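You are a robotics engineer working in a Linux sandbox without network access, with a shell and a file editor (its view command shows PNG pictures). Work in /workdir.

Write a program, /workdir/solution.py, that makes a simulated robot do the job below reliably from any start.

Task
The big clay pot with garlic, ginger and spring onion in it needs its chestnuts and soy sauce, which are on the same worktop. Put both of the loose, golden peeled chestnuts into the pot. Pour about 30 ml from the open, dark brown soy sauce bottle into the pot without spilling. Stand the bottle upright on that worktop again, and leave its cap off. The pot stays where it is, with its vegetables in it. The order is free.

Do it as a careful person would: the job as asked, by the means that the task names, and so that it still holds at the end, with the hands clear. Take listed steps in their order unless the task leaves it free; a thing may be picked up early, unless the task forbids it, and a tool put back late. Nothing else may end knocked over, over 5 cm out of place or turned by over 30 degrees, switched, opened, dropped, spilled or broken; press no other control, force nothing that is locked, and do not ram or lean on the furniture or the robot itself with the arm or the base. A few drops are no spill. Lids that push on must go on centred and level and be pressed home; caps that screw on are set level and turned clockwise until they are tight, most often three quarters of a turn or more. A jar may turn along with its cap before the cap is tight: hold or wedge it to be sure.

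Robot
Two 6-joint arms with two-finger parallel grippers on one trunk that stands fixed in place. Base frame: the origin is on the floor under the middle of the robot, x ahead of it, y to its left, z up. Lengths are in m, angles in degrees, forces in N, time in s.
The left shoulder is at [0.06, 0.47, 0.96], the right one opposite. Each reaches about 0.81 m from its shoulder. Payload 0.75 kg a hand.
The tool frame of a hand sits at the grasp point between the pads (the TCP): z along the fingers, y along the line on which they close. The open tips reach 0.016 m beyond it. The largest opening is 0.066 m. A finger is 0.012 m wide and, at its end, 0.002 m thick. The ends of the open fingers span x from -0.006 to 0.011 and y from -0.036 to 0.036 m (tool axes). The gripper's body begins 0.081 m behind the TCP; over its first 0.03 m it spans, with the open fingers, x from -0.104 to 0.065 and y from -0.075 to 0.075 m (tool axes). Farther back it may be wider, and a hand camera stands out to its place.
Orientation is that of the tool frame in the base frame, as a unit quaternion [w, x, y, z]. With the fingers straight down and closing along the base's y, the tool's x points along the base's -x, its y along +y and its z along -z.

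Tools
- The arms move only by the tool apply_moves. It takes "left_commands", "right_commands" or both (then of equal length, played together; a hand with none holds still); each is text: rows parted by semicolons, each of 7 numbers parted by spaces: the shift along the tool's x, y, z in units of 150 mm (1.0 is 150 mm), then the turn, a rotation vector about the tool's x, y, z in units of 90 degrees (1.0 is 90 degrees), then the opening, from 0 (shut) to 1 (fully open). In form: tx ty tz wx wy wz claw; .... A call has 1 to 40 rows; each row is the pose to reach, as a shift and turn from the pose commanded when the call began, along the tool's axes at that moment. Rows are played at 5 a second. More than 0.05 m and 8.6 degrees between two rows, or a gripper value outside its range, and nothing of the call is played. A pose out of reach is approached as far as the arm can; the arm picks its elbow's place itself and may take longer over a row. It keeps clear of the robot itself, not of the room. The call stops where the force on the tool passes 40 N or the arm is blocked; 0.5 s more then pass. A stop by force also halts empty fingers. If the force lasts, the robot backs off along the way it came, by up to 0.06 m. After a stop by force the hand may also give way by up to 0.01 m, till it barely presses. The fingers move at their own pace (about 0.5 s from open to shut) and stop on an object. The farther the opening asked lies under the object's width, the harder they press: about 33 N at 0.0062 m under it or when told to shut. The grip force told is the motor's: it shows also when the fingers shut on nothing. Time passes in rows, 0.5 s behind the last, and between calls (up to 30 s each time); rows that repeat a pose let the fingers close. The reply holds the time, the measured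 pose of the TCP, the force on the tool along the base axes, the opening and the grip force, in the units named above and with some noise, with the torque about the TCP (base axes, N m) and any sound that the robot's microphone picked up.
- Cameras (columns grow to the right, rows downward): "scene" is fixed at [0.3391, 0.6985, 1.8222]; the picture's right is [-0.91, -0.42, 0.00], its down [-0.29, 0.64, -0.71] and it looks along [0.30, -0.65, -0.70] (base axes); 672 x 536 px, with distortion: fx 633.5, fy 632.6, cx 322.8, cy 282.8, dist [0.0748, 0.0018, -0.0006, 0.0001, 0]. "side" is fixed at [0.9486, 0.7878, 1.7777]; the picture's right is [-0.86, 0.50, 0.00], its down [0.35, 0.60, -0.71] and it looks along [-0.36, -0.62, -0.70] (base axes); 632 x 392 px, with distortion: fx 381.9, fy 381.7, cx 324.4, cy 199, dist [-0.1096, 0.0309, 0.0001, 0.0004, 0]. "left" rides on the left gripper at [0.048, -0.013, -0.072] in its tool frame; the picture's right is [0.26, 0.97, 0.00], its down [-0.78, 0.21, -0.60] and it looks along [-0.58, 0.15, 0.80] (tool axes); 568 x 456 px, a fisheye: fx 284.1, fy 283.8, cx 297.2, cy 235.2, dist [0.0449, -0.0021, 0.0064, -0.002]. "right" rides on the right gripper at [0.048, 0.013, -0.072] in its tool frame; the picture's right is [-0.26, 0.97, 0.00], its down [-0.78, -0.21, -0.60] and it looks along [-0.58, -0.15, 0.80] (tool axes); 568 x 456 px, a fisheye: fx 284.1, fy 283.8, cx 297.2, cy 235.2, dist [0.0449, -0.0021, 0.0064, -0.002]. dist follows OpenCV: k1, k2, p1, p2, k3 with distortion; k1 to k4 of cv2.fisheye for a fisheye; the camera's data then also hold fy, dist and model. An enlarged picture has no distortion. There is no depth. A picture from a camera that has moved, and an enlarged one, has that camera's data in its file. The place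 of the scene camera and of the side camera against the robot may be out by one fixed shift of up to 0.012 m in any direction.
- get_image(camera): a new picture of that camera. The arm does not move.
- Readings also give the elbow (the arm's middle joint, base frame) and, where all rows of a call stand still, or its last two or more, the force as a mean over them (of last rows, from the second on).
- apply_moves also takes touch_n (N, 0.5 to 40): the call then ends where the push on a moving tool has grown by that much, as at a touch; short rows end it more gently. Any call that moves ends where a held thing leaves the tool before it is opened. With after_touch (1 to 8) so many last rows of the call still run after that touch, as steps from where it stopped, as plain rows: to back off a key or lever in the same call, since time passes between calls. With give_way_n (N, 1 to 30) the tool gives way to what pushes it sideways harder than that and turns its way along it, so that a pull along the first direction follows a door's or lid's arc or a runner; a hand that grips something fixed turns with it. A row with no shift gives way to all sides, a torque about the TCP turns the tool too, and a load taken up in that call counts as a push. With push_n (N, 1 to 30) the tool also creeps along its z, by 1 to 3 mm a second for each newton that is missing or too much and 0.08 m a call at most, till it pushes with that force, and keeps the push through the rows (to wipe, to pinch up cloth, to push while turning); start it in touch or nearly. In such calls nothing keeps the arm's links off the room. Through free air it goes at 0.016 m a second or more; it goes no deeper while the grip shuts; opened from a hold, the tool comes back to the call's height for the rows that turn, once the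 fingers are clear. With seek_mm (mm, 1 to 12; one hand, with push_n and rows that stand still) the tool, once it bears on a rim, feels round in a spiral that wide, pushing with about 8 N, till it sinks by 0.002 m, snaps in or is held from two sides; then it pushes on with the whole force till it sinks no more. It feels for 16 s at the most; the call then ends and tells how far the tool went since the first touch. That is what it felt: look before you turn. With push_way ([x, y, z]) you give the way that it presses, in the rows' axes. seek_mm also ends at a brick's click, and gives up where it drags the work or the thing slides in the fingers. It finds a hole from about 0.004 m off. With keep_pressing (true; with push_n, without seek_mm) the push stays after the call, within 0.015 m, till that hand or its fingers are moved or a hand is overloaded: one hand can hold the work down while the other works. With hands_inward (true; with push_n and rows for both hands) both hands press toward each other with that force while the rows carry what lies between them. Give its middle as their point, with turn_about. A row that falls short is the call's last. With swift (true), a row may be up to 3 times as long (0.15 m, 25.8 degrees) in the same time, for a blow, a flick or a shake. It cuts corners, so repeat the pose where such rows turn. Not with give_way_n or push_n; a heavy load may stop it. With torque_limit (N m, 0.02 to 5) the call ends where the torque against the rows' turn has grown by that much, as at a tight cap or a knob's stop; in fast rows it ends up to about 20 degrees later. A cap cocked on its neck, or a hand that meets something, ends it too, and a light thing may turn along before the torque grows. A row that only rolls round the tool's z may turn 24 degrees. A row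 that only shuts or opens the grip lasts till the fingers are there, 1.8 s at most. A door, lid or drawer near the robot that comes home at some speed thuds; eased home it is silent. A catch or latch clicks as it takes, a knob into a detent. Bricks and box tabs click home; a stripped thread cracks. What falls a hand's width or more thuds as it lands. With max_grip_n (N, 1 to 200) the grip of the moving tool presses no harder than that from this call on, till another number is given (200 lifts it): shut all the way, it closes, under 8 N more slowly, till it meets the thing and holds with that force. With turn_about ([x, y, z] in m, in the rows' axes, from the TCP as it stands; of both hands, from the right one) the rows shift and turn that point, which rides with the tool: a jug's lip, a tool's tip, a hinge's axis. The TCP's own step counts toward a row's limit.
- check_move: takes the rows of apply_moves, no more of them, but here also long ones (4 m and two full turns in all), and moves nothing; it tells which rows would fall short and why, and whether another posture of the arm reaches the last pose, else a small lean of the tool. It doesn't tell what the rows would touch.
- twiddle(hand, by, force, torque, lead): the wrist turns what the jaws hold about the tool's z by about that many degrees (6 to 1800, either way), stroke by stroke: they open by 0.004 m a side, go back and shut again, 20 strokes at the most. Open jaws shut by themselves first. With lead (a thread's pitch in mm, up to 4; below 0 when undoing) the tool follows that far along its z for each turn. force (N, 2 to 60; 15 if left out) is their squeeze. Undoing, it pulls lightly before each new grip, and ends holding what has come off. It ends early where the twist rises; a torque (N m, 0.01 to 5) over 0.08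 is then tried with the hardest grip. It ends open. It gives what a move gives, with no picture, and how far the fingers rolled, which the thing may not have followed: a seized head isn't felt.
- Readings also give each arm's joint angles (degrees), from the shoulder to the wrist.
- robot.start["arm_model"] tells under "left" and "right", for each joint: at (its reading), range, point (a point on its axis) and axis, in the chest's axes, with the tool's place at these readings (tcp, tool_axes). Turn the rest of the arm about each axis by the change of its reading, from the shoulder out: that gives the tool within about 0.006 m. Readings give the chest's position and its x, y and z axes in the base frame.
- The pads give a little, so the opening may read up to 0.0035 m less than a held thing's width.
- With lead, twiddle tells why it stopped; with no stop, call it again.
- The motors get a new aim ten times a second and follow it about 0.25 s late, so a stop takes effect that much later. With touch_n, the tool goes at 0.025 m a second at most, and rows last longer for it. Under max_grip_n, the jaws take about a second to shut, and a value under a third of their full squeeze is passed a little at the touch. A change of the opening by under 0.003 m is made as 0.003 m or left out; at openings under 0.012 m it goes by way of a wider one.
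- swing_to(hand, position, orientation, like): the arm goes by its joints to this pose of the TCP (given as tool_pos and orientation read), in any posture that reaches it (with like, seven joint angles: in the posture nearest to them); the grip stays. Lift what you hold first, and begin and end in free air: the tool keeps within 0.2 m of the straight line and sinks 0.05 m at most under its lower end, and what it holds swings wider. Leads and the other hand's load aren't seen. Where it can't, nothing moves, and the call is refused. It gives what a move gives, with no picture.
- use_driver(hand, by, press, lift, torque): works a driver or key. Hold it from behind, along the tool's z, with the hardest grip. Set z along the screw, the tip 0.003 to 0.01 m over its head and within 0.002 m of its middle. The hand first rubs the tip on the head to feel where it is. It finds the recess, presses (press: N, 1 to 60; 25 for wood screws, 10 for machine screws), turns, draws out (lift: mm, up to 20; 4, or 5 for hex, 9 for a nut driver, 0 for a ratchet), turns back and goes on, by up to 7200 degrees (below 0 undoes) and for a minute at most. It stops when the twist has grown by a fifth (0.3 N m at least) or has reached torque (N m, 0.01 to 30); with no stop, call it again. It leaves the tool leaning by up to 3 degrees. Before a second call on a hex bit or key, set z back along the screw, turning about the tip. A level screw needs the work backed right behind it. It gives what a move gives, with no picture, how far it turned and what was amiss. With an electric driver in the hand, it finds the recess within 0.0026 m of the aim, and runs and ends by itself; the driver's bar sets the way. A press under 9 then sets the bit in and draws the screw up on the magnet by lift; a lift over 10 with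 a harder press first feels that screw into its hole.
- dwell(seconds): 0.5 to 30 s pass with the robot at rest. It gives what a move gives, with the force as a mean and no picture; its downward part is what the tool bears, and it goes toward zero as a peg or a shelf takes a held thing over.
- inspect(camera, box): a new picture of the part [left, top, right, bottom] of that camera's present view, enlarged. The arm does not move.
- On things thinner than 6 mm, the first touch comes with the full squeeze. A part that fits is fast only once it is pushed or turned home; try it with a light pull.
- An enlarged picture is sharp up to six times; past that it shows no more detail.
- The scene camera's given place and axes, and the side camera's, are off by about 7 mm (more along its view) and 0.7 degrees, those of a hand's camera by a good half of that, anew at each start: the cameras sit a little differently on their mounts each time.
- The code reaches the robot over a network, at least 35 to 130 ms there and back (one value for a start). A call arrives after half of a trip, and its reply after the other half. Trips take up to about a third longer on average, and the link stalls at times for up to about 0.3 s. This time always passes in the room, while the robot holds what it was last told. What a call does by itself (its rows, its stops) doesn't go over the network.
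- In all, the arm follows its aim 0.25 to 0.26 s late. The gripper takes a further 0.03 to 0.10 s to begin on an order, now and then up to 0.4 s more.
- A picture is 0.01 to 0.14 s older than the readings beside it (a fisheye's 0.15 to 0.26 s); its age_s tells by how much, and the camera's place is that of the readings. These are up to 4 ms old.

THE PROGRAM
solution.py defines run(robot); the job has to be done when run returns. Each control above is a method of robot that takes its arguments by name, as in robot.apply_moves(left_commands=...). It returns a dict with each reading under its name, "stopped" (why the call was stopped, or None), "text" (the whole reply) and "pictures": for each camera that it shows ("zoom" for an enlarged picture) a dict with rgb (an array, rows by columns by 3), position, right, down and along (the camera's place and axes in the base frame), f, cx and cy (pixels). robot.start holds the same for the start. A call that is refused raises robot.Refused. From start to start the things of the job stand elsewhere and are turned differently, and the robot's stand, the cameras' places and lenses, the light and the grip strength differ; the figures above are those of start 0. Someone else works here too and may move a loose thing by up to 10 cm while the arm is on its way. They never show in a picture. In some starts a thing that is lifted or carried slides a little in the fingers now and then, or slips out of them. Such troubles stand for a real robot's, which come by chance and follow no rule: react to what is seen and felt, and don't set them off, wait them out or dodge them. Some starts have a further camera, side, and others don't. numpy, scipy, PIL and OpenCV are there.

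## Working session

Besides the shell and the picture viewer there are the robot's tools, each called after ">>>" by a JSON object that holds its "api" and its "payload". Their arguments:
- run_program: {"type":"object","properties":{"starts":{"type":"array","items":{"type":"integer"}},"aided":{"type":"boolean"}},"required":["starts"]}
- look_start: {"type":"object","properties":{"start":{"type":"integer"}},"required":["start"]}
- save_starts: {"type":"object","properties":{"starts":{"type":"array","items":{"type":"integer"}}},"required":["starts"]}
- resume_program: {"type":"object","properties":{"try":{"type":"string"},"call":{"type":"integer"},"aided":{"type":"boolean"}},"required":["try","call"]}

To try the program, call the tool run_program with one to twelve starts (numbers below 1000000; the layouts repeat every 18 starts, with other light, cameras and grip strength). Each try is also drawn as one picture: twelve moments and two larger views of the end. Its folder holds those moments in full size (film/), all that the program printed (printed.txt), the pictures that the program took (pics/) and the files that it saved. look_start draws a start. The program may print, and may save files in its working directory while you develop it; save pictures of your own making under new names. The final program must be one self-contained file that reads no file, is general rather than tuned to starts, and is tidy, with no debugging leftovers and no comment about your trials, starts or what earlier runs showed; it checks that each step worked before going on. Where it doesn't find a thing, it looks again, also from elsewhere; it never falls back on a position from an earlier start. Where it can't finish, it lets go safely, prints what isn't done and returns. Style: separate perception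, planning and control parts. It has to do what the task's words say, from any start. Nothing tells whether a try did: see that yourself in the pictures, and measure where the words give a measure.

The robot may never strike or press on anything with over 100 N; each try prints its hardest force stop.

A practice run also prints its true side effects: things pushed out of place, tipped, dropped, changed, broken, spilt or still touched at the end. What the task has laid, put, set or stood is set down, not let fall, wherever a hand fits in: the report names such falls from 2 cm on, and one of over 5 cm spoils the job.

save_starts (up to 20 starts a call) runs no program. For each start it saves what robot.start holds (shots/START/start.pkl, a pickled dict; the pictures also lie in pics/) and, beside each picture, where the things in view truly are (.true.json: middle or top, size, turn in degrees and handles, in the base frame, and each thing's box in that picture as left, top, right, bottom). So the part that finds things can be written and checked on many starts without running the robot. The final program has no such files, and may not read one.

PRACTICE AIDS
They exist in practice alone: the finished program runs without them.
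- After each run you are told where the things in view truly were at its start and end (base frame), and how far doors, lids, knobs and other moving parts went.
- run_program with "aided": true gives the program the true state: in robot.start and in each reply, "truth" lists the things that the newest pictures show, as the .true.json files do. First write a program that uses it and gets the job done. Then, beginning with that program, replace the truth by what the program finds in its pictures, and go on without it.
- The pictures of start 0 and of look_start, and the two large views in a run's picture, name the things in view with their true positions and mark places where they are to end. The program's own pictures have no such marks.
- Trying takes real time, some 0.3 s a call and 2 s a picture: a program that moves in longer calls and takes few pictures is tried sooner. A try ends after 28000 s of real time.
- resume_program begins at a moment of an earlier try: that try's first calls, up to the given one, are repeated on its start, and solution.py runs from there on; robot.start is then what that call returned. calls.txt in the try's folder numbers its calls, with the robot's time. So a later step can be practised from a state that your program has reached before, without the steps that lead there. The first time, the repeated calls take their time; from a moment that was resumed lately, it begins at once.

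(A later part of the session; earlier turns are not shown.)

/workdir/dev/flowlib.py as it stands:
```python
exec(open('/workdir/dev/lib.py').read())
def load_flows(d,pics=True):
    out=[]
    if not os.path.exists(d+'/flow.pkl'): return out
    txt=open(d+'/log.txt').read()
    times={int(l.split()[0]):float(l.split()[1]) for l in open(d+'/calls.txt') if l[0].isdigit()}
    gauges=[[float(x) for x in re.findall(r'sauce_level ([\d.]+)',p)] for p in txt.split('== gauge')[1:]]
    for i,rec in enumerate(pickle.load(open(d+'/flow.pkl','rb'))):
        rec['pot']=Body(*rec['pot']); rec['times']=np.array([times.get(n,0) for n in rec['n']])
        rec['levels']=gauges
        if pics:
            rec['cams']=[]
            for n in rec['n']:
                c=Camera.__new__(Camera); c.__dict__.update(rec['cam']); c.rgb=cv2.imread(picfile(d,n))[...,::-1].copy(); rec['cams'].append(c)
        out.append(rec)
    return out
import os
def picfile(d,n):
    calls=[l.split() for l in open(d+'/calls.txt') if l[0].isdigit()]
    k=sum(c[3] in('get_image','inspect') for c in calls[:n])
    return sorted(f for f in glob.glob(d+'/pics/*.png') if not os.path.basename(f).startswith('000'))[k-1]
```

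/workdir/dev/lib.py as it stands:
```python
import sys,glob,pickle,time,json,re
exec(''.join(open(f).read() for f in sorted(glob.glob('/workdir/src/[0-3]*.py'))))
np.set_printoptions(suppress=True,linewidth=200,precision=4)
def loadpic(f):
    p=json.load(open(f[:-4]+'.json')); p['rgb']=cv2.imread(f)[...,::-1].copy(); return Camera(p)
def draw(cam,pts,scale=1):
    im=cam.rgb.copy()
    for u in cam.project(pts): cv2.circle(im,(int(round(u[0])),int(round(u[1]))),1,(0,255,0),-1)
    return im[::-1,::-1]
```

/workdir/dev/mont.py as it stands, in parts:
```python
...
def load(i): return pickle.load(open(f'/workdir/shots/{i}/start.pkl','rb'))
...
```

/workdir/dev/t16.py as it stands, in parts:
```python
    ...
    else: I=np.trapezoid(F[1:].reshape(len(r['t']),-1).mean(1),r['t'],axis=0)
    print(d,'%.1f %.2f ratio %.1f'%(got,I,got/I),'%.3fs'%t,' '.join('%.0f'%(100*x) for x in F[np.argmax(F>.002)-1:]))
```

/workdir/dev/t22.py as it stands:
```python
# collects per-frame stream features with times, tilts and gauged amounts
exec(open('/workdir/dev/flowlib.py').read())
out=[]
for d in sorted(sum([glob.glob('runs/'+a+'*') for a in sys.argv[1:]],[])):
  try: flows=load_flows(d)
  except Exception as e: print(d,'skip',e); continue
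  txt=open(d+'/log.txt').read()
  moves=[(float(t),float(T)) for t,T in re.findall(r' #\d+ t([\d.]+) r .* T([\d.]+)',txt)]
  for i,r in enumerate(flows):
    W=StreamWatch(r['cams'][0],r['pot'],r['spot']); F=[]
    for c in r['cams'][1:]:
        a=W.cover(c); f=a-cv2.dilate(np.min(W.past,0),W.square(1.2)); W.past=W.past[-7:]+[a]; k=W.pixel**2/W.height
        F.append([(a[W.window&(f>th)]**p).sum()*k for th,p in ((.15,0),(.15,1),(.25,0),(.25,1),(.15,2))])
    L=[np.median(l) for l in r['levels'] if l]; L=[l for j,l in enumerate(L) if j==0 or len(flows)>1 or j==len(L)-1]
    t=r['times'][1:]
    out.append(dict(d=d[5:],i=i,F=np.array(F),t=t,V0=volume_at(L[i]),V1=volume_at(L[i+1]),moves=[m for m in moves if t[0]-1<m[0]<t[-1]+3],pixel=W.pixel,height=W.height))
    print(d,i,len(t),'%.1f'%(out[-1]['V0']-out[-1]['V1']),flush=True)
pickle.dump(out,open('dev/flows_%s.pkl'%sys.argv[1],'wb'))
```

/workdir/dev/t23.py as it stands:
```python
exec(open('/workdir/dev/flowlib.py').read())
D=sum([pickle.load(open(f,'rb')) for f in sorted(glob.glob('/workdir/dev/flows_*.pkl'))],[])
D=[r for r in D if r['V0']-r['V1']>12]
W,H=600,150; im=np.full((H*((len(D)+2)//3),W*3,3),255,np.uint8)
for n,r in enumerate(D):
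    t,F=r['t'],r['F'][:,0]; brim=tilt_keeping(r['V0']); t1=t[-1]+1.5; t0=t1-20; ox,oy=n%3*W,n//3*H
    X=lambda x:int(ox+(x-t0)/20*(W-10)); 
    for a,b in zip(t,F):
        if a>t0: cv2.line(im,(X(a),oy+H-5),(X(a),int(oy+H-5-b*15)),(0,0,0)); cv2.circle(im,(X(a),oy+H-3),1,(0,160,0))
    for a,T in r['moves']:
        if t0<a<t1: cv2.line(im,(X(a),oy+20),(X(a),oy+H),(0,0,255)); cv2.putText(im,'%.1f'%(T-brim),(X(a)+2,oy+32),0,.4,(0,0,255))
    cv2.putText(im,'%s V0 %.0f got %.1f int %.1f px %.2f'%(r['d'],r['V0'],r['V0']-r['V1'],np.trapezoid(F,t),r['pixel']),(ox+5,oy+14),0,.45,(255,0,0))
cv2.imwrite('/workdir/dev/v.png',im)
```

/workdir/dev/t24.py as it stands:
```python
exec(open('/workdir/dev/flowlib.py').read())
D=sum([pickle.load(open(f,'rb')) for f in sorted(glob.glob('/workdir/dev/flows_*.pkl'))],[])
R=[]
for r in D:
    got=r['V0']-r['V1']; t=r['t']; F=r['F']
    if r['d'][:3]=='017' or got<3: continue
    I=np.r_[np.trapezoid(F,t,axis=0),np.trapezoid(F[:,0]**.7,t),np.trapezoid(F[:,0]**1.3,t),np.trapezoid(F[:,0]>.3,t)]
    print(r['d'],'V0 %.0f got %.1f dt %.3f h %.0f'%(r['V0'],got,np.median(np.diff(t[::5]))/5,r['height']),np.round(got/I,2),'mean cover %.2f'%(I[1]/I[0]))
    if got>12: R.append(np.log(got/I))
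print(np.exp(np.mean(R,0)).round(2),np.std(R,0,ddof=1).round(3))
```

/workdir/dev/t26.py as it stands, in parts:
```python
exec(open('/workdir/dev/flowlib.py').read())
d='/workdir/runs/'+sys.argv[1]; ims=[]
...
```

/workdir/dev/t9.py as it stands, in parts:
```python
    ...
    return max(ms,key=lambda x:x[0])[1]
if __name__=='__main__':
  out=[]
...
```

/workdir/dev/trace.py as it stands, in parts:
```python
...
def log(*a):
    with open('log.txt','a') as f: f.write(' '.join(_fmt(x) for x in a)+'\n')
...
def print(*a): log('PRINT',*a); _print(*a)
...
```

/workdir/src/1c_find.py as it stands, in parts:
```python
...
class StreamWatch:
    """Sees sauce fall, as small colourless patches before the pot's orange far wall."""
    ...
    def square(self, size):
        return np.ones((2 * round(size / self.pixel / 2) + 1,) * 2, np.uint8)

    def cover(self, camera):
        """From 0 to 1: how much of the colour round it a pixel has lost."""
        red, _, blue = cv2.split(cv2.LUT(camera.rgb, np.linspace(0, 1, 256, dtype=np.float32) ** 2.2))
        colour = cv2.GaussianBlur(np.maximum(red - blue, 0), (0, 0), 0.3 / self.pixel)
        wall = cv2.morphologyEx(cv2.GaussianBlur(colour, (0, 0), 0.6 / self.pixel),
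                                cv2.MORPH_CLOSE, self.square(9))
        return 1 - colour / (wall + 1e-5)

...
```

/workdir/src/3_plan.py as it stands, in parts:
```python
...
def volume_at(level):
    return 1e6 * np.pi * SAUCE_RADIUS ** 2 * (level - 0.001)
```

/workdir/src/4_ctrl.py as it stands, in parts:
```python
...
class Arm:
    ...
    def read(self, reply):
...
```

```bash
cd /workdir && ls dev/flows_* && time python3 dev/t22.py 025 && python3 dev/t24.py && python3 dev/t23.py
```

```text
dev/flows_017.pkl
runs/025_start1001 0 153 28.7
runs/025_start1002 0 108 38.1
runs/025_start1003 0 191 40.3
runs/025_start1004 0 99 31.2
018_start111 V0 157 got 30.1 dt 0.080 h 52 [ 1.89  5.05  2.89  6.35 10.29  2.02  1.69  3.89] mean cover 0.37
018_start114 V0 148 got 35.2 dt 0.080 h 49 [1.93 4.84 2.98 6.06 9.07 2.01 1.77 3.48] mean cover 0.40
018_start117 V0 186 got 47.6 dt 0.300 h 50 [1.52 3.81 2.07 4.54 7.62 1.74 1.27 3.83] mean cover 0.40
018_start123 V0 161 got 29.5 dt 0.140 h 46 [1.47 3.09 1.8  3.37 5.37 1.55 1.34 2.78] mean cover 0.48
019_start126 V0 140 got 24.2 dt 0.080 h 48 [1.52 3.6  2.31 4.74 6.44 1.51 1.48 2.62] mean cover 0.42
019_start126 V0 115 got 7.0 dt 0.080 h 48 [ 1.78  5.14  2.68  6.54 11.75  1.82  1.69  3.48] mean cover 0.35
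019_start127 V0 175 got 35.4 dt 0.160 h 50 [1.87 4.99 2.93 6.31 9.7  2.15 1.58 5.06] mean cover 0.37
019_start128 V0 166 got 23.6 dt 0.100 h 47 [1.74 4.25 2.77 5.87 8.5  1.77 1.62 3.05] mean cover 0.41
019_start128 V0 143 got 3.8 dt 0.100 h 47 [ 1.92  5.17  3.42  8.53 12.38  1.7   2.08  2.81] mean cover 0.37
019_start133 V0 155 got 24.4 dt 0.100 h 50 [1.89 3.7  2.26 3.97 5.95 1.95 1.77 3.49] mean cover 0.51
019_start133 V0 131 got 7.2 dt 0.120 h 51 [2.79 5.61 3.38 6.08 9.32 3.13 2.4  8.43] mean cover 0.50
025_start1001 V0 189 got 28.7 dt 0.100 h 47 [1.78 4.7  2.63 5.74 9.26 2.1  1.44 4.74] mean cover 0.38
025_start1002 V0 149 got 38.1 dt 0.320 h 49 [2.17 5.1  2.88 5.84 9.14 2.32 1.96 4.6 ] mean cover 0.43
025_start1003 V0 181 got 40.3 dt 0.100 h 48 [ 3.15  7.    5.67  9.52 11.61  3.19  3.03  6.15] mean cover 0.45
025_start1004 V0 195 got 31.2 dt 0.300 h 48 [1.85 4.42 2.65 5.25 7.64 2.08 1.59 4.36] mean cover 0.42
[1.86 4.45 2.71 5.45 8.19 1.99 1.67 3.89] [0.201 0.214 0.281 0.264 0.231 0.198 0.223 0.254]
real	0m32.449s
user	0m28.732s
sys	0m3.474s
```

View /workdir/dev/v.png

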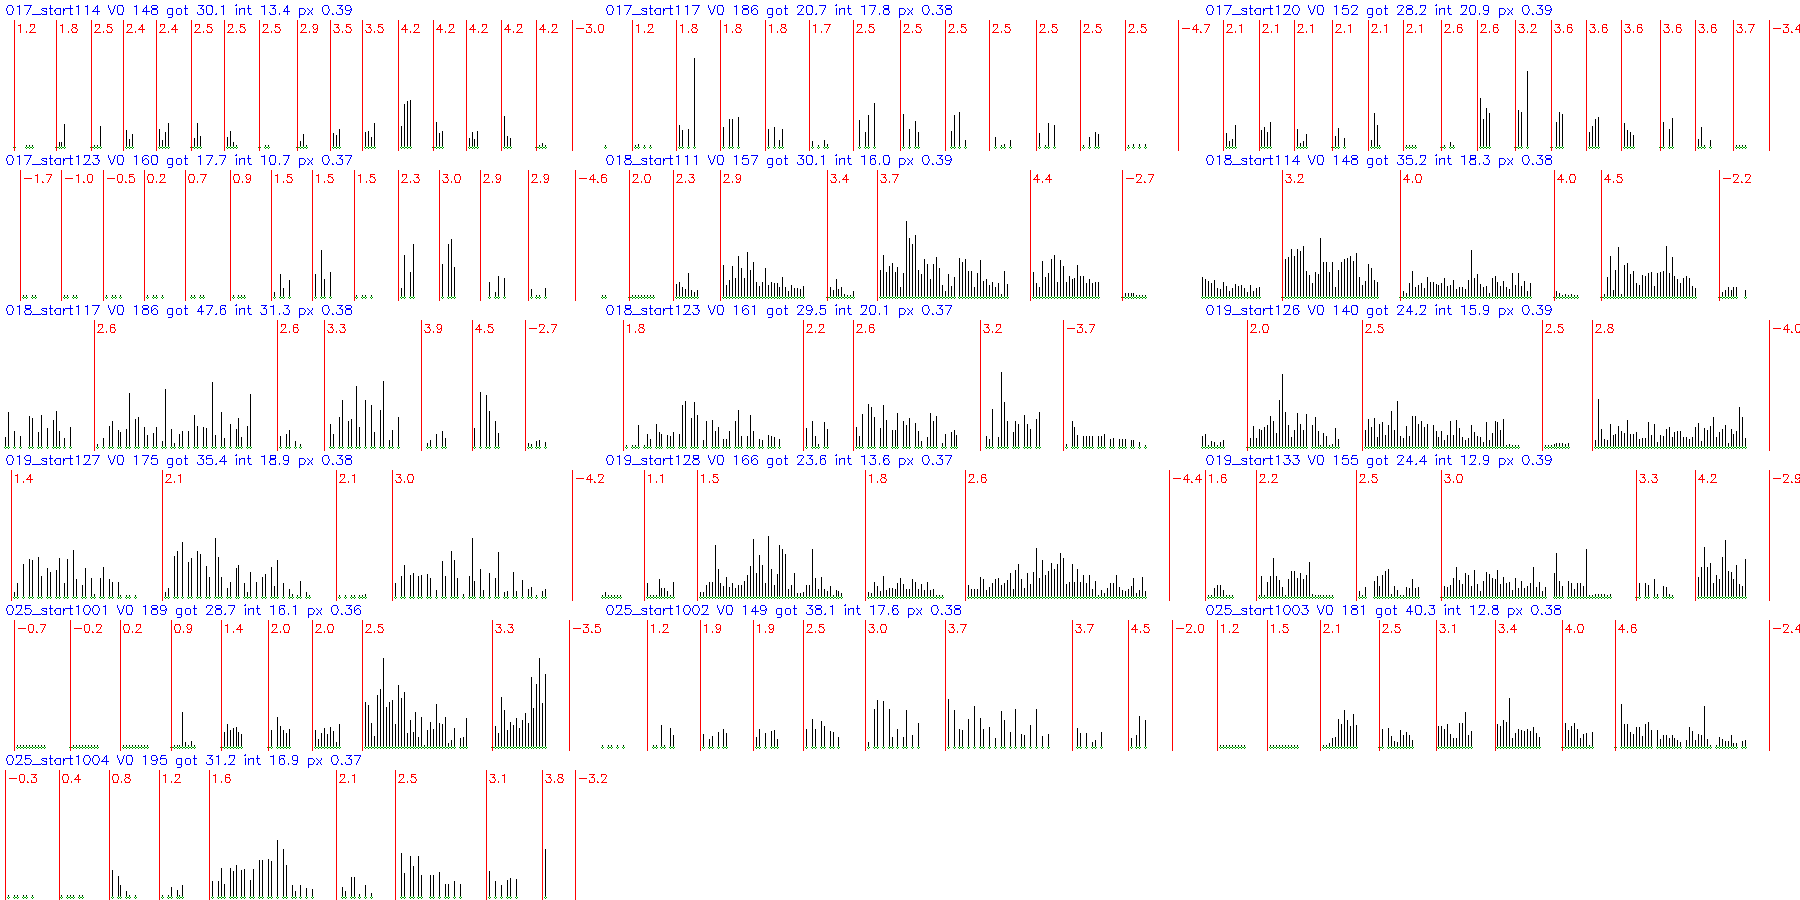

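```bash
cd /workdir && cat > dev/t27.py <<'E'
# watcher frames with window outline and detected drops
exec(open('/workdir/dev/flowlib.py').read())
d=glob.glob('runs/'+sys.argv[1]+'*')[0]; r=load_flows(d)[0]; vis=[]; want=list(eval(sys.argv[2]))
W=StreamWatch(r['cams'][0],r['pot'],r['spot'])
for i,c in enumerate(r['cams'][1:],1):
    a=W.cover(c); f=a-cv2.dilate(np.min(W.past,0),W.square(1.2))>.15; W.past=W.past[-7:]+[a]
    if i in want:
        v=(255*(c.rgb/255.)**.7).astype(np.uint8); u=v.copy(); u[f&W.window]=(0,255,0)
        cv2.drawContours(u,cv2.findContours(W.window.astype(np.uint8),0,1)[0],-1,(0,0,255),1)
        v=np.vstack([cv2.resize(x[::-1,::-1],(440,400),interpolation=cv2.INTER_AREA) for x in (v,u)]); cv2.putText(v,'%.1f %.2f'%(r['times'][i],(f&W.window).sum()*W.pixel**2/W.height),(5,20),0,.6,(255,255,255),2); vis.append(v)
cv2.imwrite('dev/v.png',np.hstack(vis)[...,::-1])
E
python3 dev/t27.py 025_start1003 '[110,130,150,160]'
```

```text
(no output)
```

View /workdir/dev/v.png

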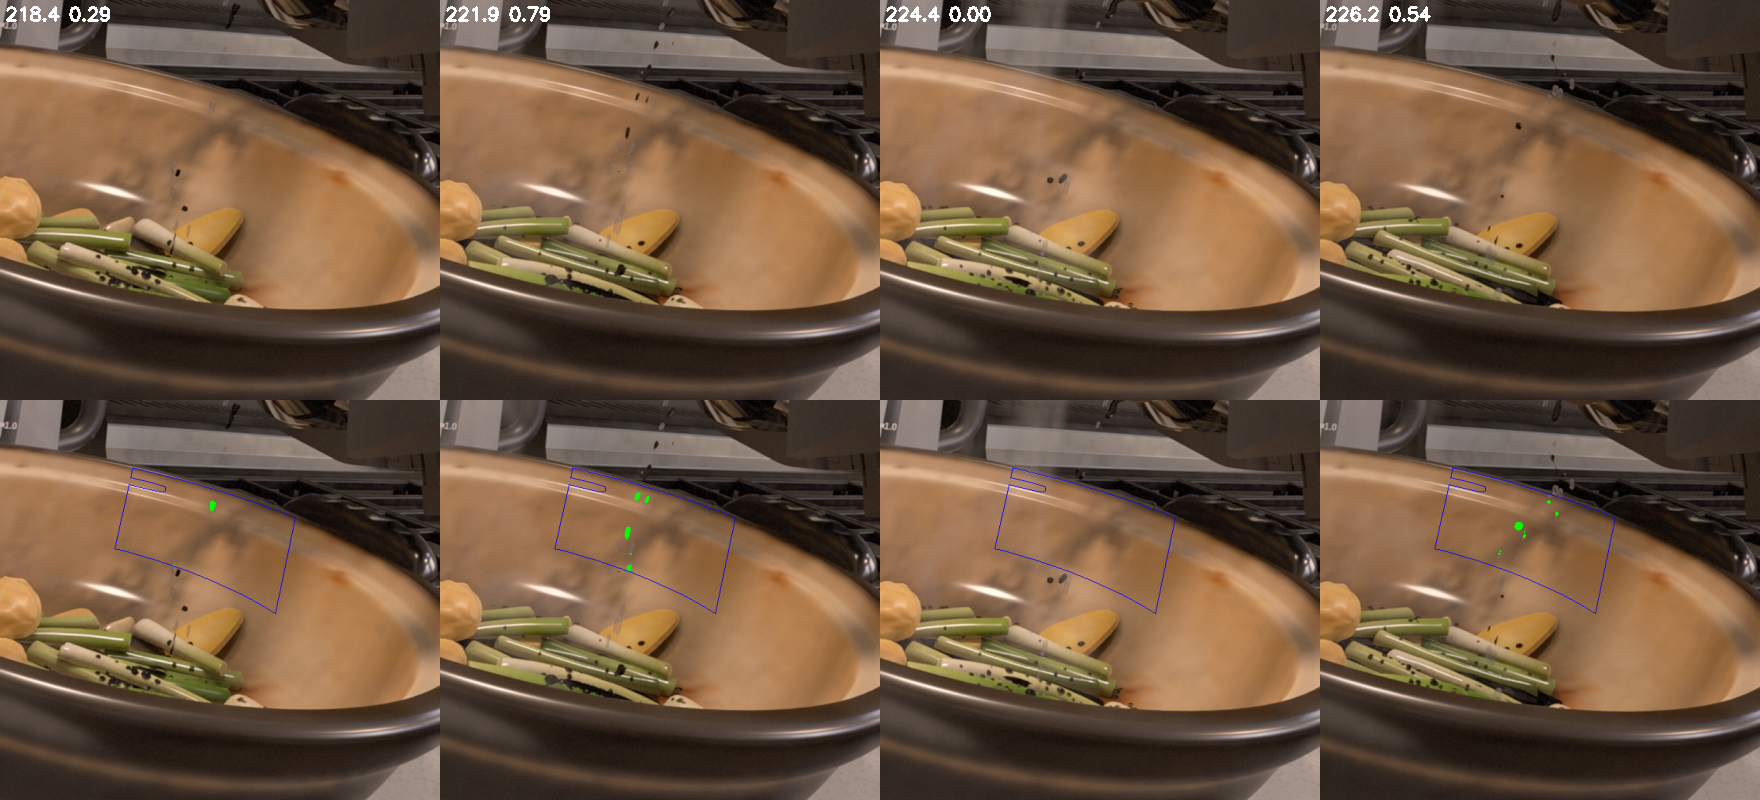

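```bash
cd /workdir && cat > dev/t28.py <<'E'
# crops of the stream window, for several tries: raw and cover-difference
exec(open('/workdir/dev/flowlib.py').read())
rows=[]
for name in sys.argv[1:]:
    d=glob.glob('runs/'+name+'*')[0]; r=load_flows(d)[0]
    W=StreamWatch(r['cams'][0],r['pot'],r['spot']); ys,xs=np.nonzero(W.window); cx=int(xs.mean()); cy=int(ys.mean())
    fr=[]
    for i,c in enumerate(r['cams'][1:],1):
        a=W.cover(c); f=a-np.median(W.past,0); g=a-cv2.dilate(np.min(W.past,0),W.square(1.2)); W.past=W.past[-7:]+[a]
        fr.append((((g>.15)&W.window).sum(),c.rgb,f))
    k=int(np.argmax(np.convolve([f[0] for f in fr],np.ones(6),'valid'))); vis=[]
    for n,rgb,f in fr[k:k+6]:
        sl=np.s_[max(cy-110,0):max(cy-110,0)+220,cx-75:cx+75]
        vis+= [(255*(rgb[sl]/255.)**.7).astype(np.uint8)[::-1,::-1],np.dstack([np.clip(60+f[sl]*500,0,255).astype(np.uint8)[::-1,::-1]]*3)]
    v=np.hstack(vis).copy(); cv2.putText(v,name,(5,15),0,.5,(255,255,255),1); rows.append(v)
cv2.imwrite('dev/v.png',np.vstack(rows)[...,::-1])
E
python3 dev/t28.py 025_start1003 025_start1002 025_start1001 018_start123 019_start133
```

```text
(no output)
```

View /workdir/dev/v.png

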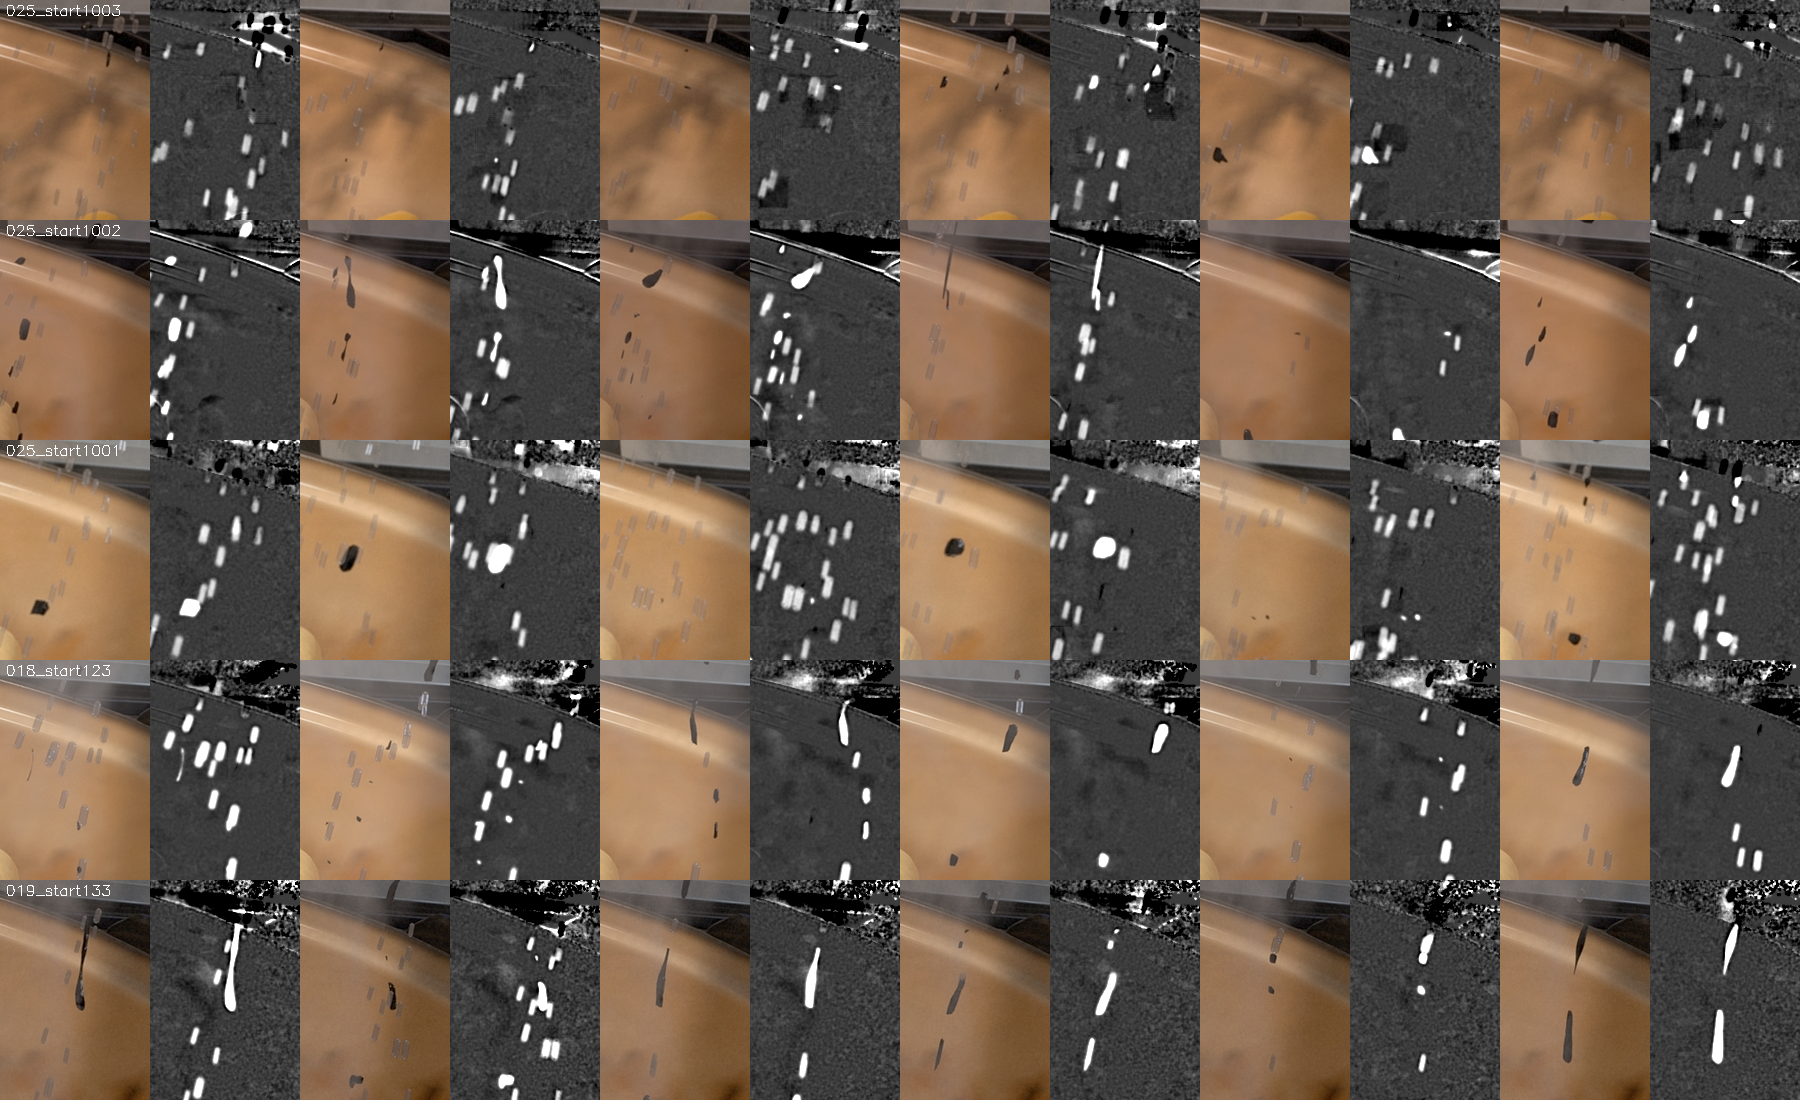

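```bash
cd /workdir && ls runs/*/flow.pkl | tr '\n' ' '; cat > dev/t29.py <<'E'
# caches the cropped watcher frames of all pours, with times and gauged amounts
exec(open('/workdir/dev/flowlib.py').read())
for d in sorted(sum([glob.glob('runs/'+a+'*') for a in sys.argv[1:]],[])):
  try: flows=load_flows(d)
  except Exception as e: print(d,'skip',e); continue
  txt=open(d+'/log.txt').read()
  moves=[(float(t),float(T)) for t,T in re.findall(r' #\d+ t([\d.]+) r .* T([\d.]+)',txt)]
  for i,r in enumerate(flows):
    W=StreamWatch(r['cams'][0],r['pot'],r['spot'])
    L=[np.median(l) for l in r['levels'] if l]; L=[l for j,l in enumerate(L) if j==0 or len(flows)>1 or j==len(L)-1]
    if len(L)<i+2: print(d,'no gauge'); continue
    win=np.zeros(r['cams'][0].rgb.shape[:2],bool)
    if hasattr(W,'part'): win[W.part]=W.window
    else: win=W.window
    ys,xs=np.nonzero(win); sl=np.s_[max(ys.min()-25,0):ys.max()+26,max(xs.min()-25,0):xs.max()+26]
    t=r['times']
    os.makedirs('dev/pours',exist_ok=True)
    pickle.dump(dict(d=d[5:],i=i,rgb=np.array([c.rgb[sl] for c in r['cams']]),window=win[sl],t=t,V0=volume_at(L[i]),V1=volume_at(L[i+1]),moves=[m for m in moves if t[1]-1<m[0]<t[-1]+3],pixel=W.pixel,height=W.height),open('dev/pours/%s_%d.pkl'%(d[5:],i),'wb'))
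    print(d,i,len(t),'%.1f'%(volume_at(L[i])-volume_at(L[i+1])),flush=True)
E
python3 dev/t29.py 018 019 025; du -sh dev/pours
```

```text
runs/016_start109/flow.pkl runs/016_start111/flow.pkl runs/017_start114/flow.pkl runs/017_start117/flow.pkl runs/017_start120/flow.pkl runs/017_start123/flow.pkl runs/018_start111/flow.pkl runs/018_start114/flow.pkl runs/018_start117/flow.pkl runs/018_start123/flow.pkl runs/019_start126/flow.pkl runs/019_start127/flow.pkl runs/019_start128/flow.pkl runs/019_start133/flow.pkl runs/025_start1001/flow.pkl runs/025_start1002/flow.pkl runs/025_start1003/flow.pkl runs/025_start1004/flow.pkl runs/018_start111 0 265 30.1
runs/018_start114 0 324 35.2
runs/018_start117 0 173 47.6
runs/018_start123 0 179 29.5
runs/019_start126 0 370 24.2
runs/019_start126 1 166 7.0
runs/019_start127 0 163 35.4
runs/019_start128 0 243 23.6
runs/019_start128 1 137 3.8
runs/019_start133 0 242 24.4
runs/019_start133 1 69 0.0
runs/019_start133 2 137 7.2
runs/025_start1001 0 154 28.7
runs/025_start1002 0 109 38.1
runs/025_start1003 0 192 40.3
runs/025_start1004 0 100 31.2
642M	dev/pours
```

```bash
cd /workdir && cat > dev/t30.py <<'E'
exec(open('/workdir/dev/lib.py').read())
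LIN=np.linspace(0,1,256,dtype=np.float32)**2.2
def sq(size,px): return np.ones((2*round(size/px/2)+1,)*2,np.uint8)
def maps(r):
    px=r['pixel']; past=[]
    for rgb in r['rgb']:
        lin=cv2.GaussianBlur(cv2.LUT(rgb,LIN),(0,0),.3/px)
        red,blue=lin[...,0],lin[...,2]
        f=np.dstack([np.log(np.maximum(red-blue,0)+.01*np.median(red)),np.log(red+1e-3),np.log(blue+1e-3)])
        if past:
            bg=np.median(past,0); ch=f-bg
            small=cv2.resize(ch,None,fx=.2,fy=.2,interpolation=cv2.INTER_AREA)
            from scipy.ndimage import median_filter
            ch=ch-cv2.resize(median_filter(small,(11,11,1)),ch.shape[1::-1])
            yield rgb,1-np.exp(ch)
        past=past[-6:]+[f]
if __name__=='__main__':
  rows=[]
  for name in sys.argv[1:]:
    r=pickle.load(open('dev/pours/%s_0.pkl'%name,'rb')); fr=list(maps(r))
    k=int(np.argmax(np.convolve([((f[1][...,0]>.15)&r['window']).sum() for f in fr],np.ones(6),'valid'))); vis=[]
    for rgb,f in fr[k+1:k+3]:
        vis+=[cv2.resize(x[::-1,::-1],(225,200)) for x in [rgb]+[np.dstack([np.clip(100+f[...,c]*250,0,255).astype(np.uint8)]*3) for c in range(3)]]
    v=np.hstack(vis).copy(); cv2.putText(v,name,(5,15),0,.5,(255,255,255),1); rows.append(v)
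  cv2.imwrite('dev/v.png',np.vstack(rows)[...,::-1])
E
python3 dev/t30.py 025_start1003 025_start1002 025_start1001 018_start123 019_start133
```

```text
(no output)
```

View /workdir/dev/v.png

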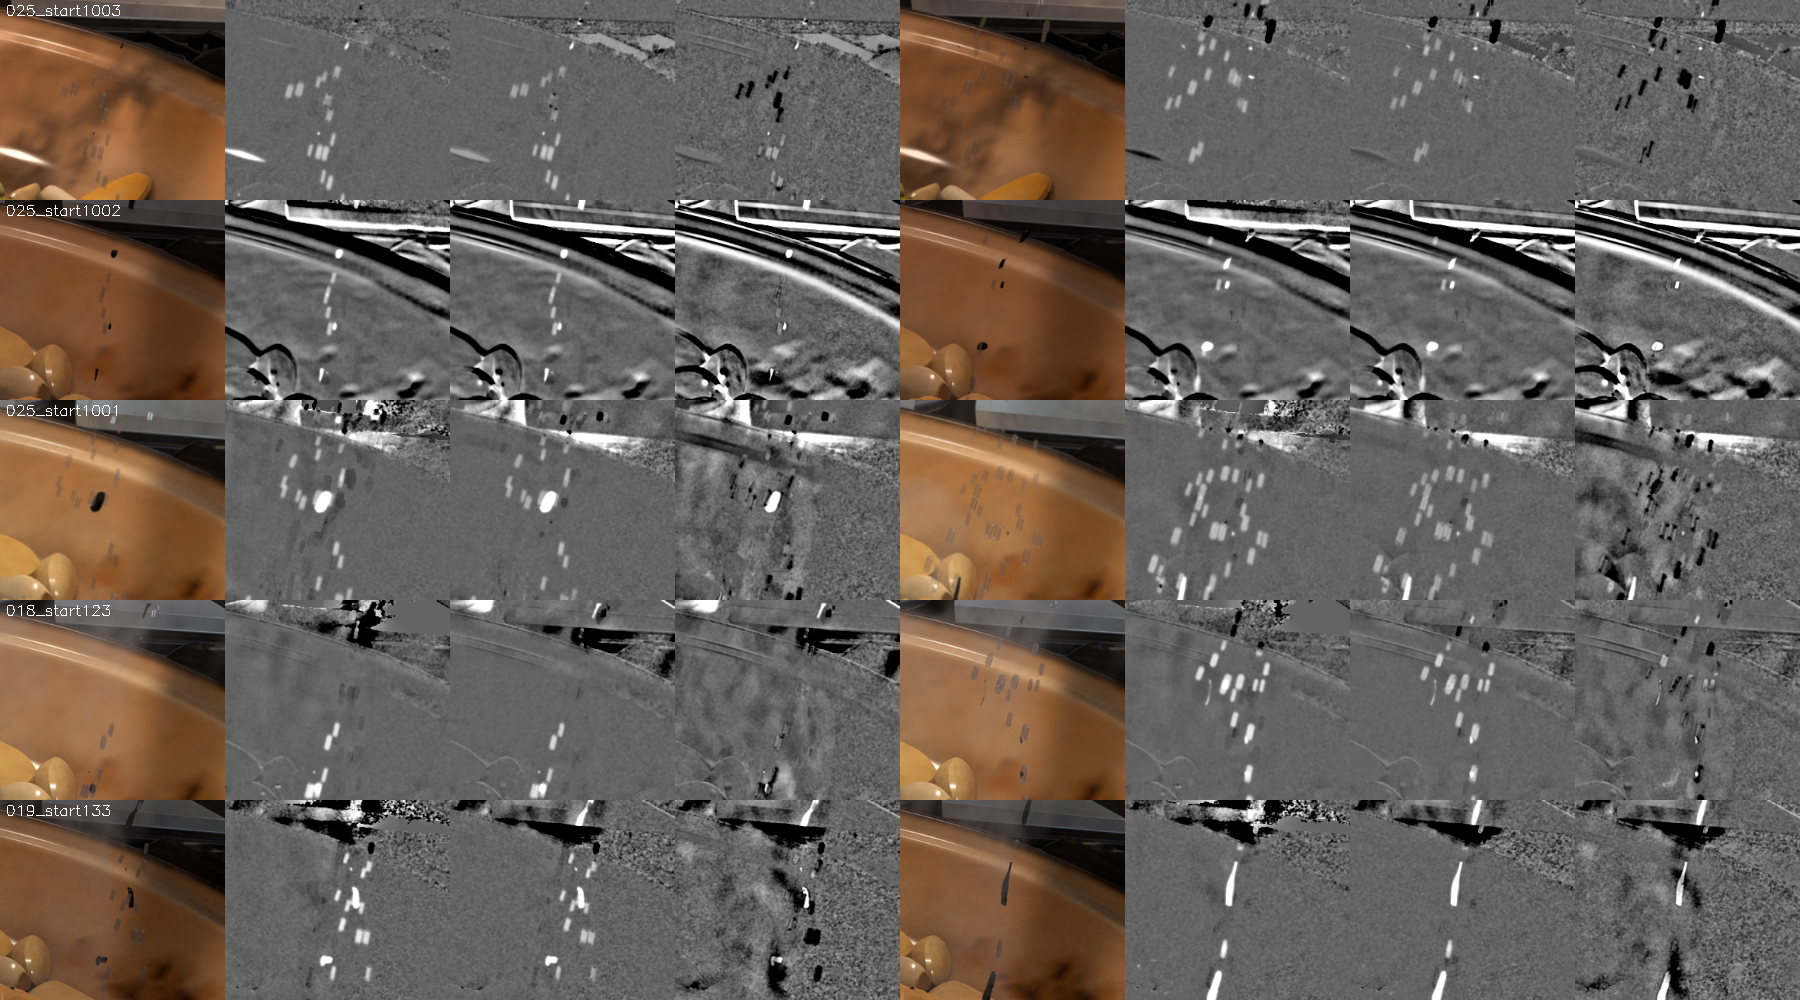

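```bash
cd /workdir && cat > dev/t31.py <<'E'
exec(open('/workdir/dev/lib.py').read())
from multiprocessing import Pool
cv2.setNumThreads(1)
LIN=np.linspace(0,1,256,dtype=np.float32)**2.2
def odd(size,px): return 2*round(size/px/2)+1
def sq(size,px): return np.ones((odd(size,px),)*2,np.uint8)
def maps(r):
    px=r['pixel']; past=[]
    for rgb in r['rgb']:
        red,_,blue=cv2.split(cv2.LUT(rgb,LIN))
        c=cv2.GaussianBlur(np.maximum(red-blue,0),(0,0),.3/px)
        f=-np.log(c+.02*np.median(c))
        if past:
            loss=f-np.median(past,0)
            loss=loss-cv2.morphologyEx(cv2.GaussianBlur(loss,(0,0),.5/px),cv2.MORPH_OPEN,np.ones((1,odd(14,px)),np.uint8))
            cover=1-np.exp(-loss)
            yield rgb,cover
        past=past[-4:]+[f]
def feats(fn):
    r=pickle.load(open(fn,'rb')); px=r['pixel']; w=r['window']; k=px*px/r['height']; F=[]
    for rgb,cover in maps(r):
        peak=cv2.dilate(cv2.GaussianBlur(cover,(0,0),.3/px),sq(2,px))
        row=[]
        for lo in (.12,.15,.2):
            m=(cover>peak*.55)&(peak>lo)
            row.append((m&w).sum()*k)
        m=(cover>peak*.55)&(peak>.15)
        dark=m&(peak>.75)
        dt=cv2.distanceTransform(dark.astype(np.uint8),cv2.DIST_L2,3)*px
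        dm=cv2.distanceTransform(m.astype(np.uint8),cv2.DIST_L2,3)*px
        row+=[(dark&w).sum()*k,dt[w].sum()*k,dm[w].sum()*k,np.maximum(-np.log(1-np.minimum(cover,.9)),0)[m&w].sum()*k]
        F.append(row)
    r.pop('rgb'); r['F']=np.array(F); r['t']=r['t'][1:]; return r
if __name__=='__main__':
    D=Pool(4).map(feats,sorted(glob.glob('dev/pours/*.pkl'))); pickle.dump(D,open('dev/feats.pkl','wb'))
    R=[]
    for r in D:
        got=r['V0']-r['V1']; I=np.trapezoid(r['F'],r['t'],axis=0)
        print(r['d'],'got %.1f'%got,np.round(I,1),'idle',np.round(r['F'][2:10,:3].mean(0),3))
        if got>12: R.append(np.log(got/I))
    print(np.exp(np.mean(R,0)).round(2),np.std(R,0,ddof=1).round(3))
E
time python3 dev/t31.py; nproc
```

```text
018_start111 got 30.1 [18.1 16.  15.1  2.5  1.9 11.1  9.1] idle [0.013 0.    0.   ]
018_start114 got 35.2 [27.8 20.2 17.4  3.7  2.8 13.7 11.5] idle [0.014 0.    0.   ]
018_start117 got 47.6 [86.7 46.2 32.   4.1  3.3 28.3 20.9] idle [0.761 0.154 0.003]
018_start123 got 29.5 [19.1 16.6 15.6  3.9  2.9 11.2 14.2] idle [0. 0. 0.]
019_start126 got 24.2 [28.4 19.5 14.7  2.   1.5 11.9  8.9] idle [0.09  0.011 0.   ]
019_start126 got 7.0 [6.3 4.4 3.8 0.4 0.3 2.7 2. ] idle [0.052 0.003 0.   ]
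019_start127 got 35.4 [26.2 20.  18.3  3.4  2.7 14.1 11.3] idle [0.047 0.001 0.   ]
019_start128 got 23.6 [21.7 16.7 14.9  1.7  1.2 10.5  8.6] idle [0.119 0.012 0.   ]
019_start128 got 3.8 [3.9 2.8 2.4 0.  0.  1.7 1.1] idle [0.002 0.    0.   ]
019_start133 got 24.4 [20.2 12.6 10.6  3.3  2.7  8.4 11.2] idle [0.136 0.003 0.   ]
019_start133 got 0.0 [1.2 0.5 0.1 0.  0.  0.2 0.1] idle [0.13  0.031 0.015]
019_start133 got 7.2 [6.4 3.6 2.2 0.5 0.4 2.4 2.2] idle [0.125 0.03  0.001]
025_start1001 got 28.7 [17.6 15.2 14.9  2.7  2.4 10.8  9.2] idle [0. 0. 0.]
025_start1002 got 38.1 [26.  20.8 17.3  3.5  2.9 14.6 12.6] idle [0.037 0.    0.   ]
025_start1003 got 40.3 [23.6 18.9 16.2  3.5  2.8 13.  10.8] idle [0.005 0.    0.   ]
025_start1004 got 31.2 [22.7 19.5 16.3  3.8  3.1 14.  12.1] idle [0. 0. 0.]
[ 1.25  1.66  1.93 10.32 13.1   2.46  2.79] [0.327 0.208 0.15  0.197 0.212 0.167 0.179]
2
real	0m26.863s
user	0m46.264s
sys	0m4.412s
```

```bash
cd /workdir && cat > dev/t31.py <<'E'
exec(open('/workdir/dev/lib.py').read())
from multiprocessing import Pool
cv2.setNumThreads(1)
LIN=np.linspace(0,1,256,dtype=np.float32)**2.2
def odd(size,px): return 2*round(size/px/2)+1
def sq(size,px): return np.ones((odd(size,px),)*2,np.uint8)
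def maps(r):
    px=r['pixel']; past=[]
    for rgb in r['rgb']:
        red,_,blue=cv2.split(cv2.LUT(rgb,LIN))
        c=np.maximum(cv2.GaussianBlur(red-blue,(0,0),.5/px,sigmaY=.9/px),0)
        f=-np.log(c+.02*np.median(c))
        if past:
            loss=f-np.median(past,0)
            loss=loss-cv2.blur(cv2.morphologyEx(loss,cv2.MORPH_OPEN,np.ones((1,odd(14,px)),np.uint8)),(odd(5,px),odd(1,px)))
            loss-=np.median(loss[r['window']])
            cover=1-np.exp(-loss)
            yield rgb,cover
        past=past[-6:]+[f]
def feats(fn):
    r=pickle.load(open(fn,'rb')); px=r['pixel']; w=r['window']; k=px*px/r['height']; F=[]; P=[]
    for rgb,cover in maps(r):
        peak=cv2.dilate(cover,sq(3,px))
        row=[]
        for lo in (.07,.09,.12):
            m=(cover>peak*.55)&(peak>lo)
            row.append((m&w).sum()*k)
        m=(cover>peak*.55)&(peak>.09)
        dark=m&(peak>.65)
        dt=cv2.distanceTransform(dark.astype(np.uint8),cv2.DIST_L2,3)*px
        dm=cv2.distanceTransform(m.astype(np.uint8),cv2.DIST_L2,3)*px
        row+=[(dark&w).sum()*k,dt[w].sum()*k,dm[w].sum()*k,np.maximum(-np.log(1-np.minimum(cover,.9)),0)[m&w].sum()*k]
        F.append(row); P+=list(cover[w&(cover==peak)&(peak>.04)])
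    r.pop('rgb'); r['F']=np.array(F); r['t']=r['t'][1:]; r['P']=np.array(P); return r
if __name__=='__main__':
    D=Pool(2).map(feats,sorted(glob.glob('dev/pours/*.pkl'))); pickle.dump(D,open('dev/feats.pkl','wb'))
    R=[]
    for r in D:
        got=r['V0']-r['V1']; I=np.trapezoid(r['F'],r['t'],axis=0)
        print(r['d'],'got %.1f'%got,np.round(I,1),'idle',np.round(r['F'][2:10,:3].mean(0),3),np.histogram(r['P'],[.04,.06,.08,.1,.12,.15,.2,.25,.3,.4,.5,.6,.7,1])[0])
        if got>12: R.append(np.log(got/I))
    print(np.exp(np.mean(R,0)).round(2),np.std(R,0,ddof=1).round(3))
E
time python3 dev/t31.py
```

```text
018_start111 got 30.1 [23.9 17.9 15.2  2.3  1.8 12.5  7.3] idle [0.326 0.024 0.   ] [1450  431  158   55   35   28   20   71  375   37   29   19   95]
018_start114 got 35.2 [46.1 29.8 19.7  3.5  2.6 22.7  9.6] idle [0.069 0.018 0.004] [3109  967  411  168   99   39   31  157  285   34   26   29  136]
018_start117 got 47.6 [92.  52.6 33.5  3.8  3.1 33.3 15.8] idle [0.78  0.209 0.011] [7133 2558  795  300  137   52   17   21  268   78   27   13   71]
018_start123 got 29.5 [36.2 22.9 17.1  4.3  3.2 16.5 11.5] idle [0.132 0.    0.   ] [1056  362  159   58   36   30   13    6   22  129  100   23   90]
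019_start126 got 24.2 [35.9 22.9 15.1  1.8  1.4 14.8  6.9] idle [0.22  0.061 0.   ] [4362 1295  565  215  109   49   23   84  419   43   21   16   85]
019_start126 got 7.0 [8.1 4.8 3.6 0.4 0.2 3.  1.5] idle [0.103 0.028 0.004] [1510  254   69   13    9    4    4   18  116    6    1    7   16]
019_start127 got 35.4 [39.9 26.1 19.1  3.2  2.5 19.   9.3] idle [0.198 0.044 0.   ] [2004  615  202   87   43   17   22  156  121   27   14    7   69]
019_start128 got 23.6 [27.5 18.5 14.5  1.6  1.2 11.5  6.7] idle [0.25  0.093 0.003] [4021  910  226   93   30   32   27   66  304  115   25   14   62]
019_start128 got 3.8 [7.4 4.  3.  0.  0.  2.7 1. ] idle [0.139 0.002 0.   ] [2028  374   71   17    7   18    9   14   53   26    2    0    3]
019_start133 got 24.4 [31.5 17.3 11.2  3.4  2.7 12.1  9.1] idle [0.319 0.033 0.   ] [4809 1078  309   87   35   10    3    3    9   38  166   27   86]
019_start133 got 0.0 [3.  0.7 0.2 0.  0.  0.5 0.1] idle [0.261 0.056 0.032] [1282  223   38   13    5    3    0    1    0    1    1    2    0]
019_start133 got 7.2 [8.7 3.5 2.1 0.6 0.4 2.1 1.7] idle [0.286 0.081 0.02 ] [2473  462   88   10    0    1    1    0    3   12   40    5   19]
025_start1001 got 28.7 [27.2 20.7 16.1  2.6  2.3 15.5  8. ] idle [0.027 0.005 0.   ] [755 298 141  85  46  28  19  85 241  29   8  11  63]
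025_start1002 got 38.1 [36.6 27.1 21.   3.3  2.7 19.6 10.5] idle [0.1   0.033 0.   ] [639 297 109  90  89  45  16   9 125  29  14   5  52]
025_start1003 got 40.3 [29.1 21.7 17.2  3.4  2.7 15.8  8.7] idle [0.029 0.005 0.   ] [1291  357  106   60   34   38   72   95  113   17   12   12   81]
025_start1004 got 31.2 [30.9 25.1 21.7  3.6  2.9 20.5 10.3] idle [0.025 0.    0.   ] [502 146  57  34  95  48  11  66  96  13   7   6  39]
[ 0.89  1.32  1.78 10.7  13.7   1.86  3.44] [0.27  0.189 0.15  0.238 0.247 0.177 0.17 ]
real	0m28.894s
user	0m47.511s
sys	0m5.235s
```

```bash
cd /workdir && sed -i 's/for lo in (.07,.09,.12)/for lo in (.15,.17,.19)/; s/m=(cover>peak\*.55)&(peak>.09)/m=(cover>peak*.55)\&(peak>.17)/' dev/t31.py && python3 dev/t31.py | cut -c1-110; cat > dev/t32.py <<'E'
exec(open('/workdir/dev/lib.py').read())
from scipy.optimize import nnls
D=[r for r in pickle.load(open('dev/feats.pkl','rb'))]
I=np.array([np.trapezoid(r['F'],r['t'],axis=0) for r in D]); y=np.array([r['V0']-r['V1'] for r in D])
for cols in ([1],[1,3],[1,4],[5],[1,5],[1,6]):
    A=I[:,cols]; x=np.linalg.lstsq(A,y,rcond=None)[0]; e=A@x-y
    print(cols,x.round(2),'rms %.2f'%np.sqrt((e[y>12]**2).mean()),e.round(0))
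print(y.round(0))
E
python3 dev/t32.py
```

```text
018_start111 got 30.1 [14.5 14.2 14.1  2.3  1.8  9.8  7. ] idle [0. 0. 0.] [1450  431  158   55   35   28   20
018_start114 got 35.2 [16.6 16.1 15.4  3.5  2.6 11.1  8.4] idle [0. 0. 0.] [3109  967  411  168   99   39   31
018_start117 got 47.6 [28.1 26.6 25.6  3.8  3.1 18.9 13.6] idle [0. 0. 0.] [7133 2558  795  300  137   52   17
018_start123 got 29.5 [15.4 15.  14.7  4.3  3.2 10.  10.8] idle [0. 0. 0.] [1056  362  159   58   36   30   13
019_start126 got 24.2 [13.3 12.8 12.5  1.8  1.4  8.3  6. ] idle [0. 0. 0.] [4362 1295  565  215  109   49   23
019_start126 got 7.0 [3.4 3.4 3.4 0.4 0.2 2.2 1.4] idle [0. 0. 0.] [1510  254   69   13    9    4    4   18  1
019_start127 got 35.4 [17.  16.7 16.5  3.2  2.5 11.8  8.5] idle [0. 0. 0.] [2004  615  202   87   43   17   22
019_start128 got 23.6 [13.8 13.6 13.5  1.6  1.2  8.8  6.3] idle [0. 0. 0.] [4021  910  226   93   30   32   27
019_start128 got 3.8 [2.8 2.6 2.3 0.  0.  1.8 0.8] idle [0. 0. 0.] [2028  374   71   17    7   18    9   14   
019_start133 got 24.4 [10.   9.9  9.7  3.4  2.7  6.9  8.5] idle [0. 0. 0.] [4809 1078  309   87   35   10    3
019_start133 got 0.0 [0.1 0.1 0.1 0.  0.  0.  0. ] idle [0.008 0.001 0.   ] [1282  223   38   13    5    3    
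019_start133 got 7.2 [1.9 1.9 1.9 0.6 0.4 1.3 1.5] idle [0.013 0.    0.   ] [2473  462   88   10    0    1    
025_start1001 got 28.7 [14.7 14.2 14.1  2.6  2.3 10.   7.4] idle [0. 0. 0.] [755 298 141  85  46  28  19  85 2
025_start1002 got 38.1 [17.1 15.7 15.1  3.3  2.7 10.8  9.3] idle [0. 0. 0.] [639 297 109  90  89  45  16   9 1
025_start1003 got 40.3 [15.6 15.2 14.7  3.4  2.7 10.6  8.1] idle [0. 0. 0.] [1291  357  106   60   34   38   7
025_start1004 got 31.2 [17.3 15.7 15.3  3.6  2.9 11.   9.2] idle [0. 0. 0.] [502 146  57  34  95  48  11  66  
[ 2.02  2.1   2.15 10.7  13.7   3.05  3.77] [0.133 0.13  0.134 0.238 0.247 0.12  0.17 ]
[1] [2.06] rms 4.26 [-1. -2.  7.  1.  2.  0. -1.  4.  2. -4.  0. -3.  1. -6. -9.  1.]
[1, 3] [1.46 3.15] rms 3.38 [-2. -1.  3.  6.  0. -1. -1.  1.  0.  1.  0. -3.  0. -5. -7.  3.]
[1, 4] [1.44 4.15] rms 3.33 [-2. -1.  3.  5. -0. -1. -1.  1.  0.  1.  0. -3.  1. -4. -7.  3.]
[5] [2.98] rms 4.23 [-1. -2.  9.  0.  1. -0. -0.  2.  2. -4.  0. -3.  1. -6. -9.  2.]
[1, 5] [0.78 1.85] rms 4.22 [-1. -2.  8.  1.  1. -0. -0.  3.  2. -4.  0. -3.  1. -6. -9.  2.]
[1, 6] [1.43 1.16] rms 4.00 [-2. -2.  6.  4.  1. -0. -2.  3.  1. -1.  0. -3.  0. -5. -9.  2.]
[30. 35. 48. 30. 24.  7. 35. 24.  4. 24.  0.  7. 29. 38. 40. 31.]
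```

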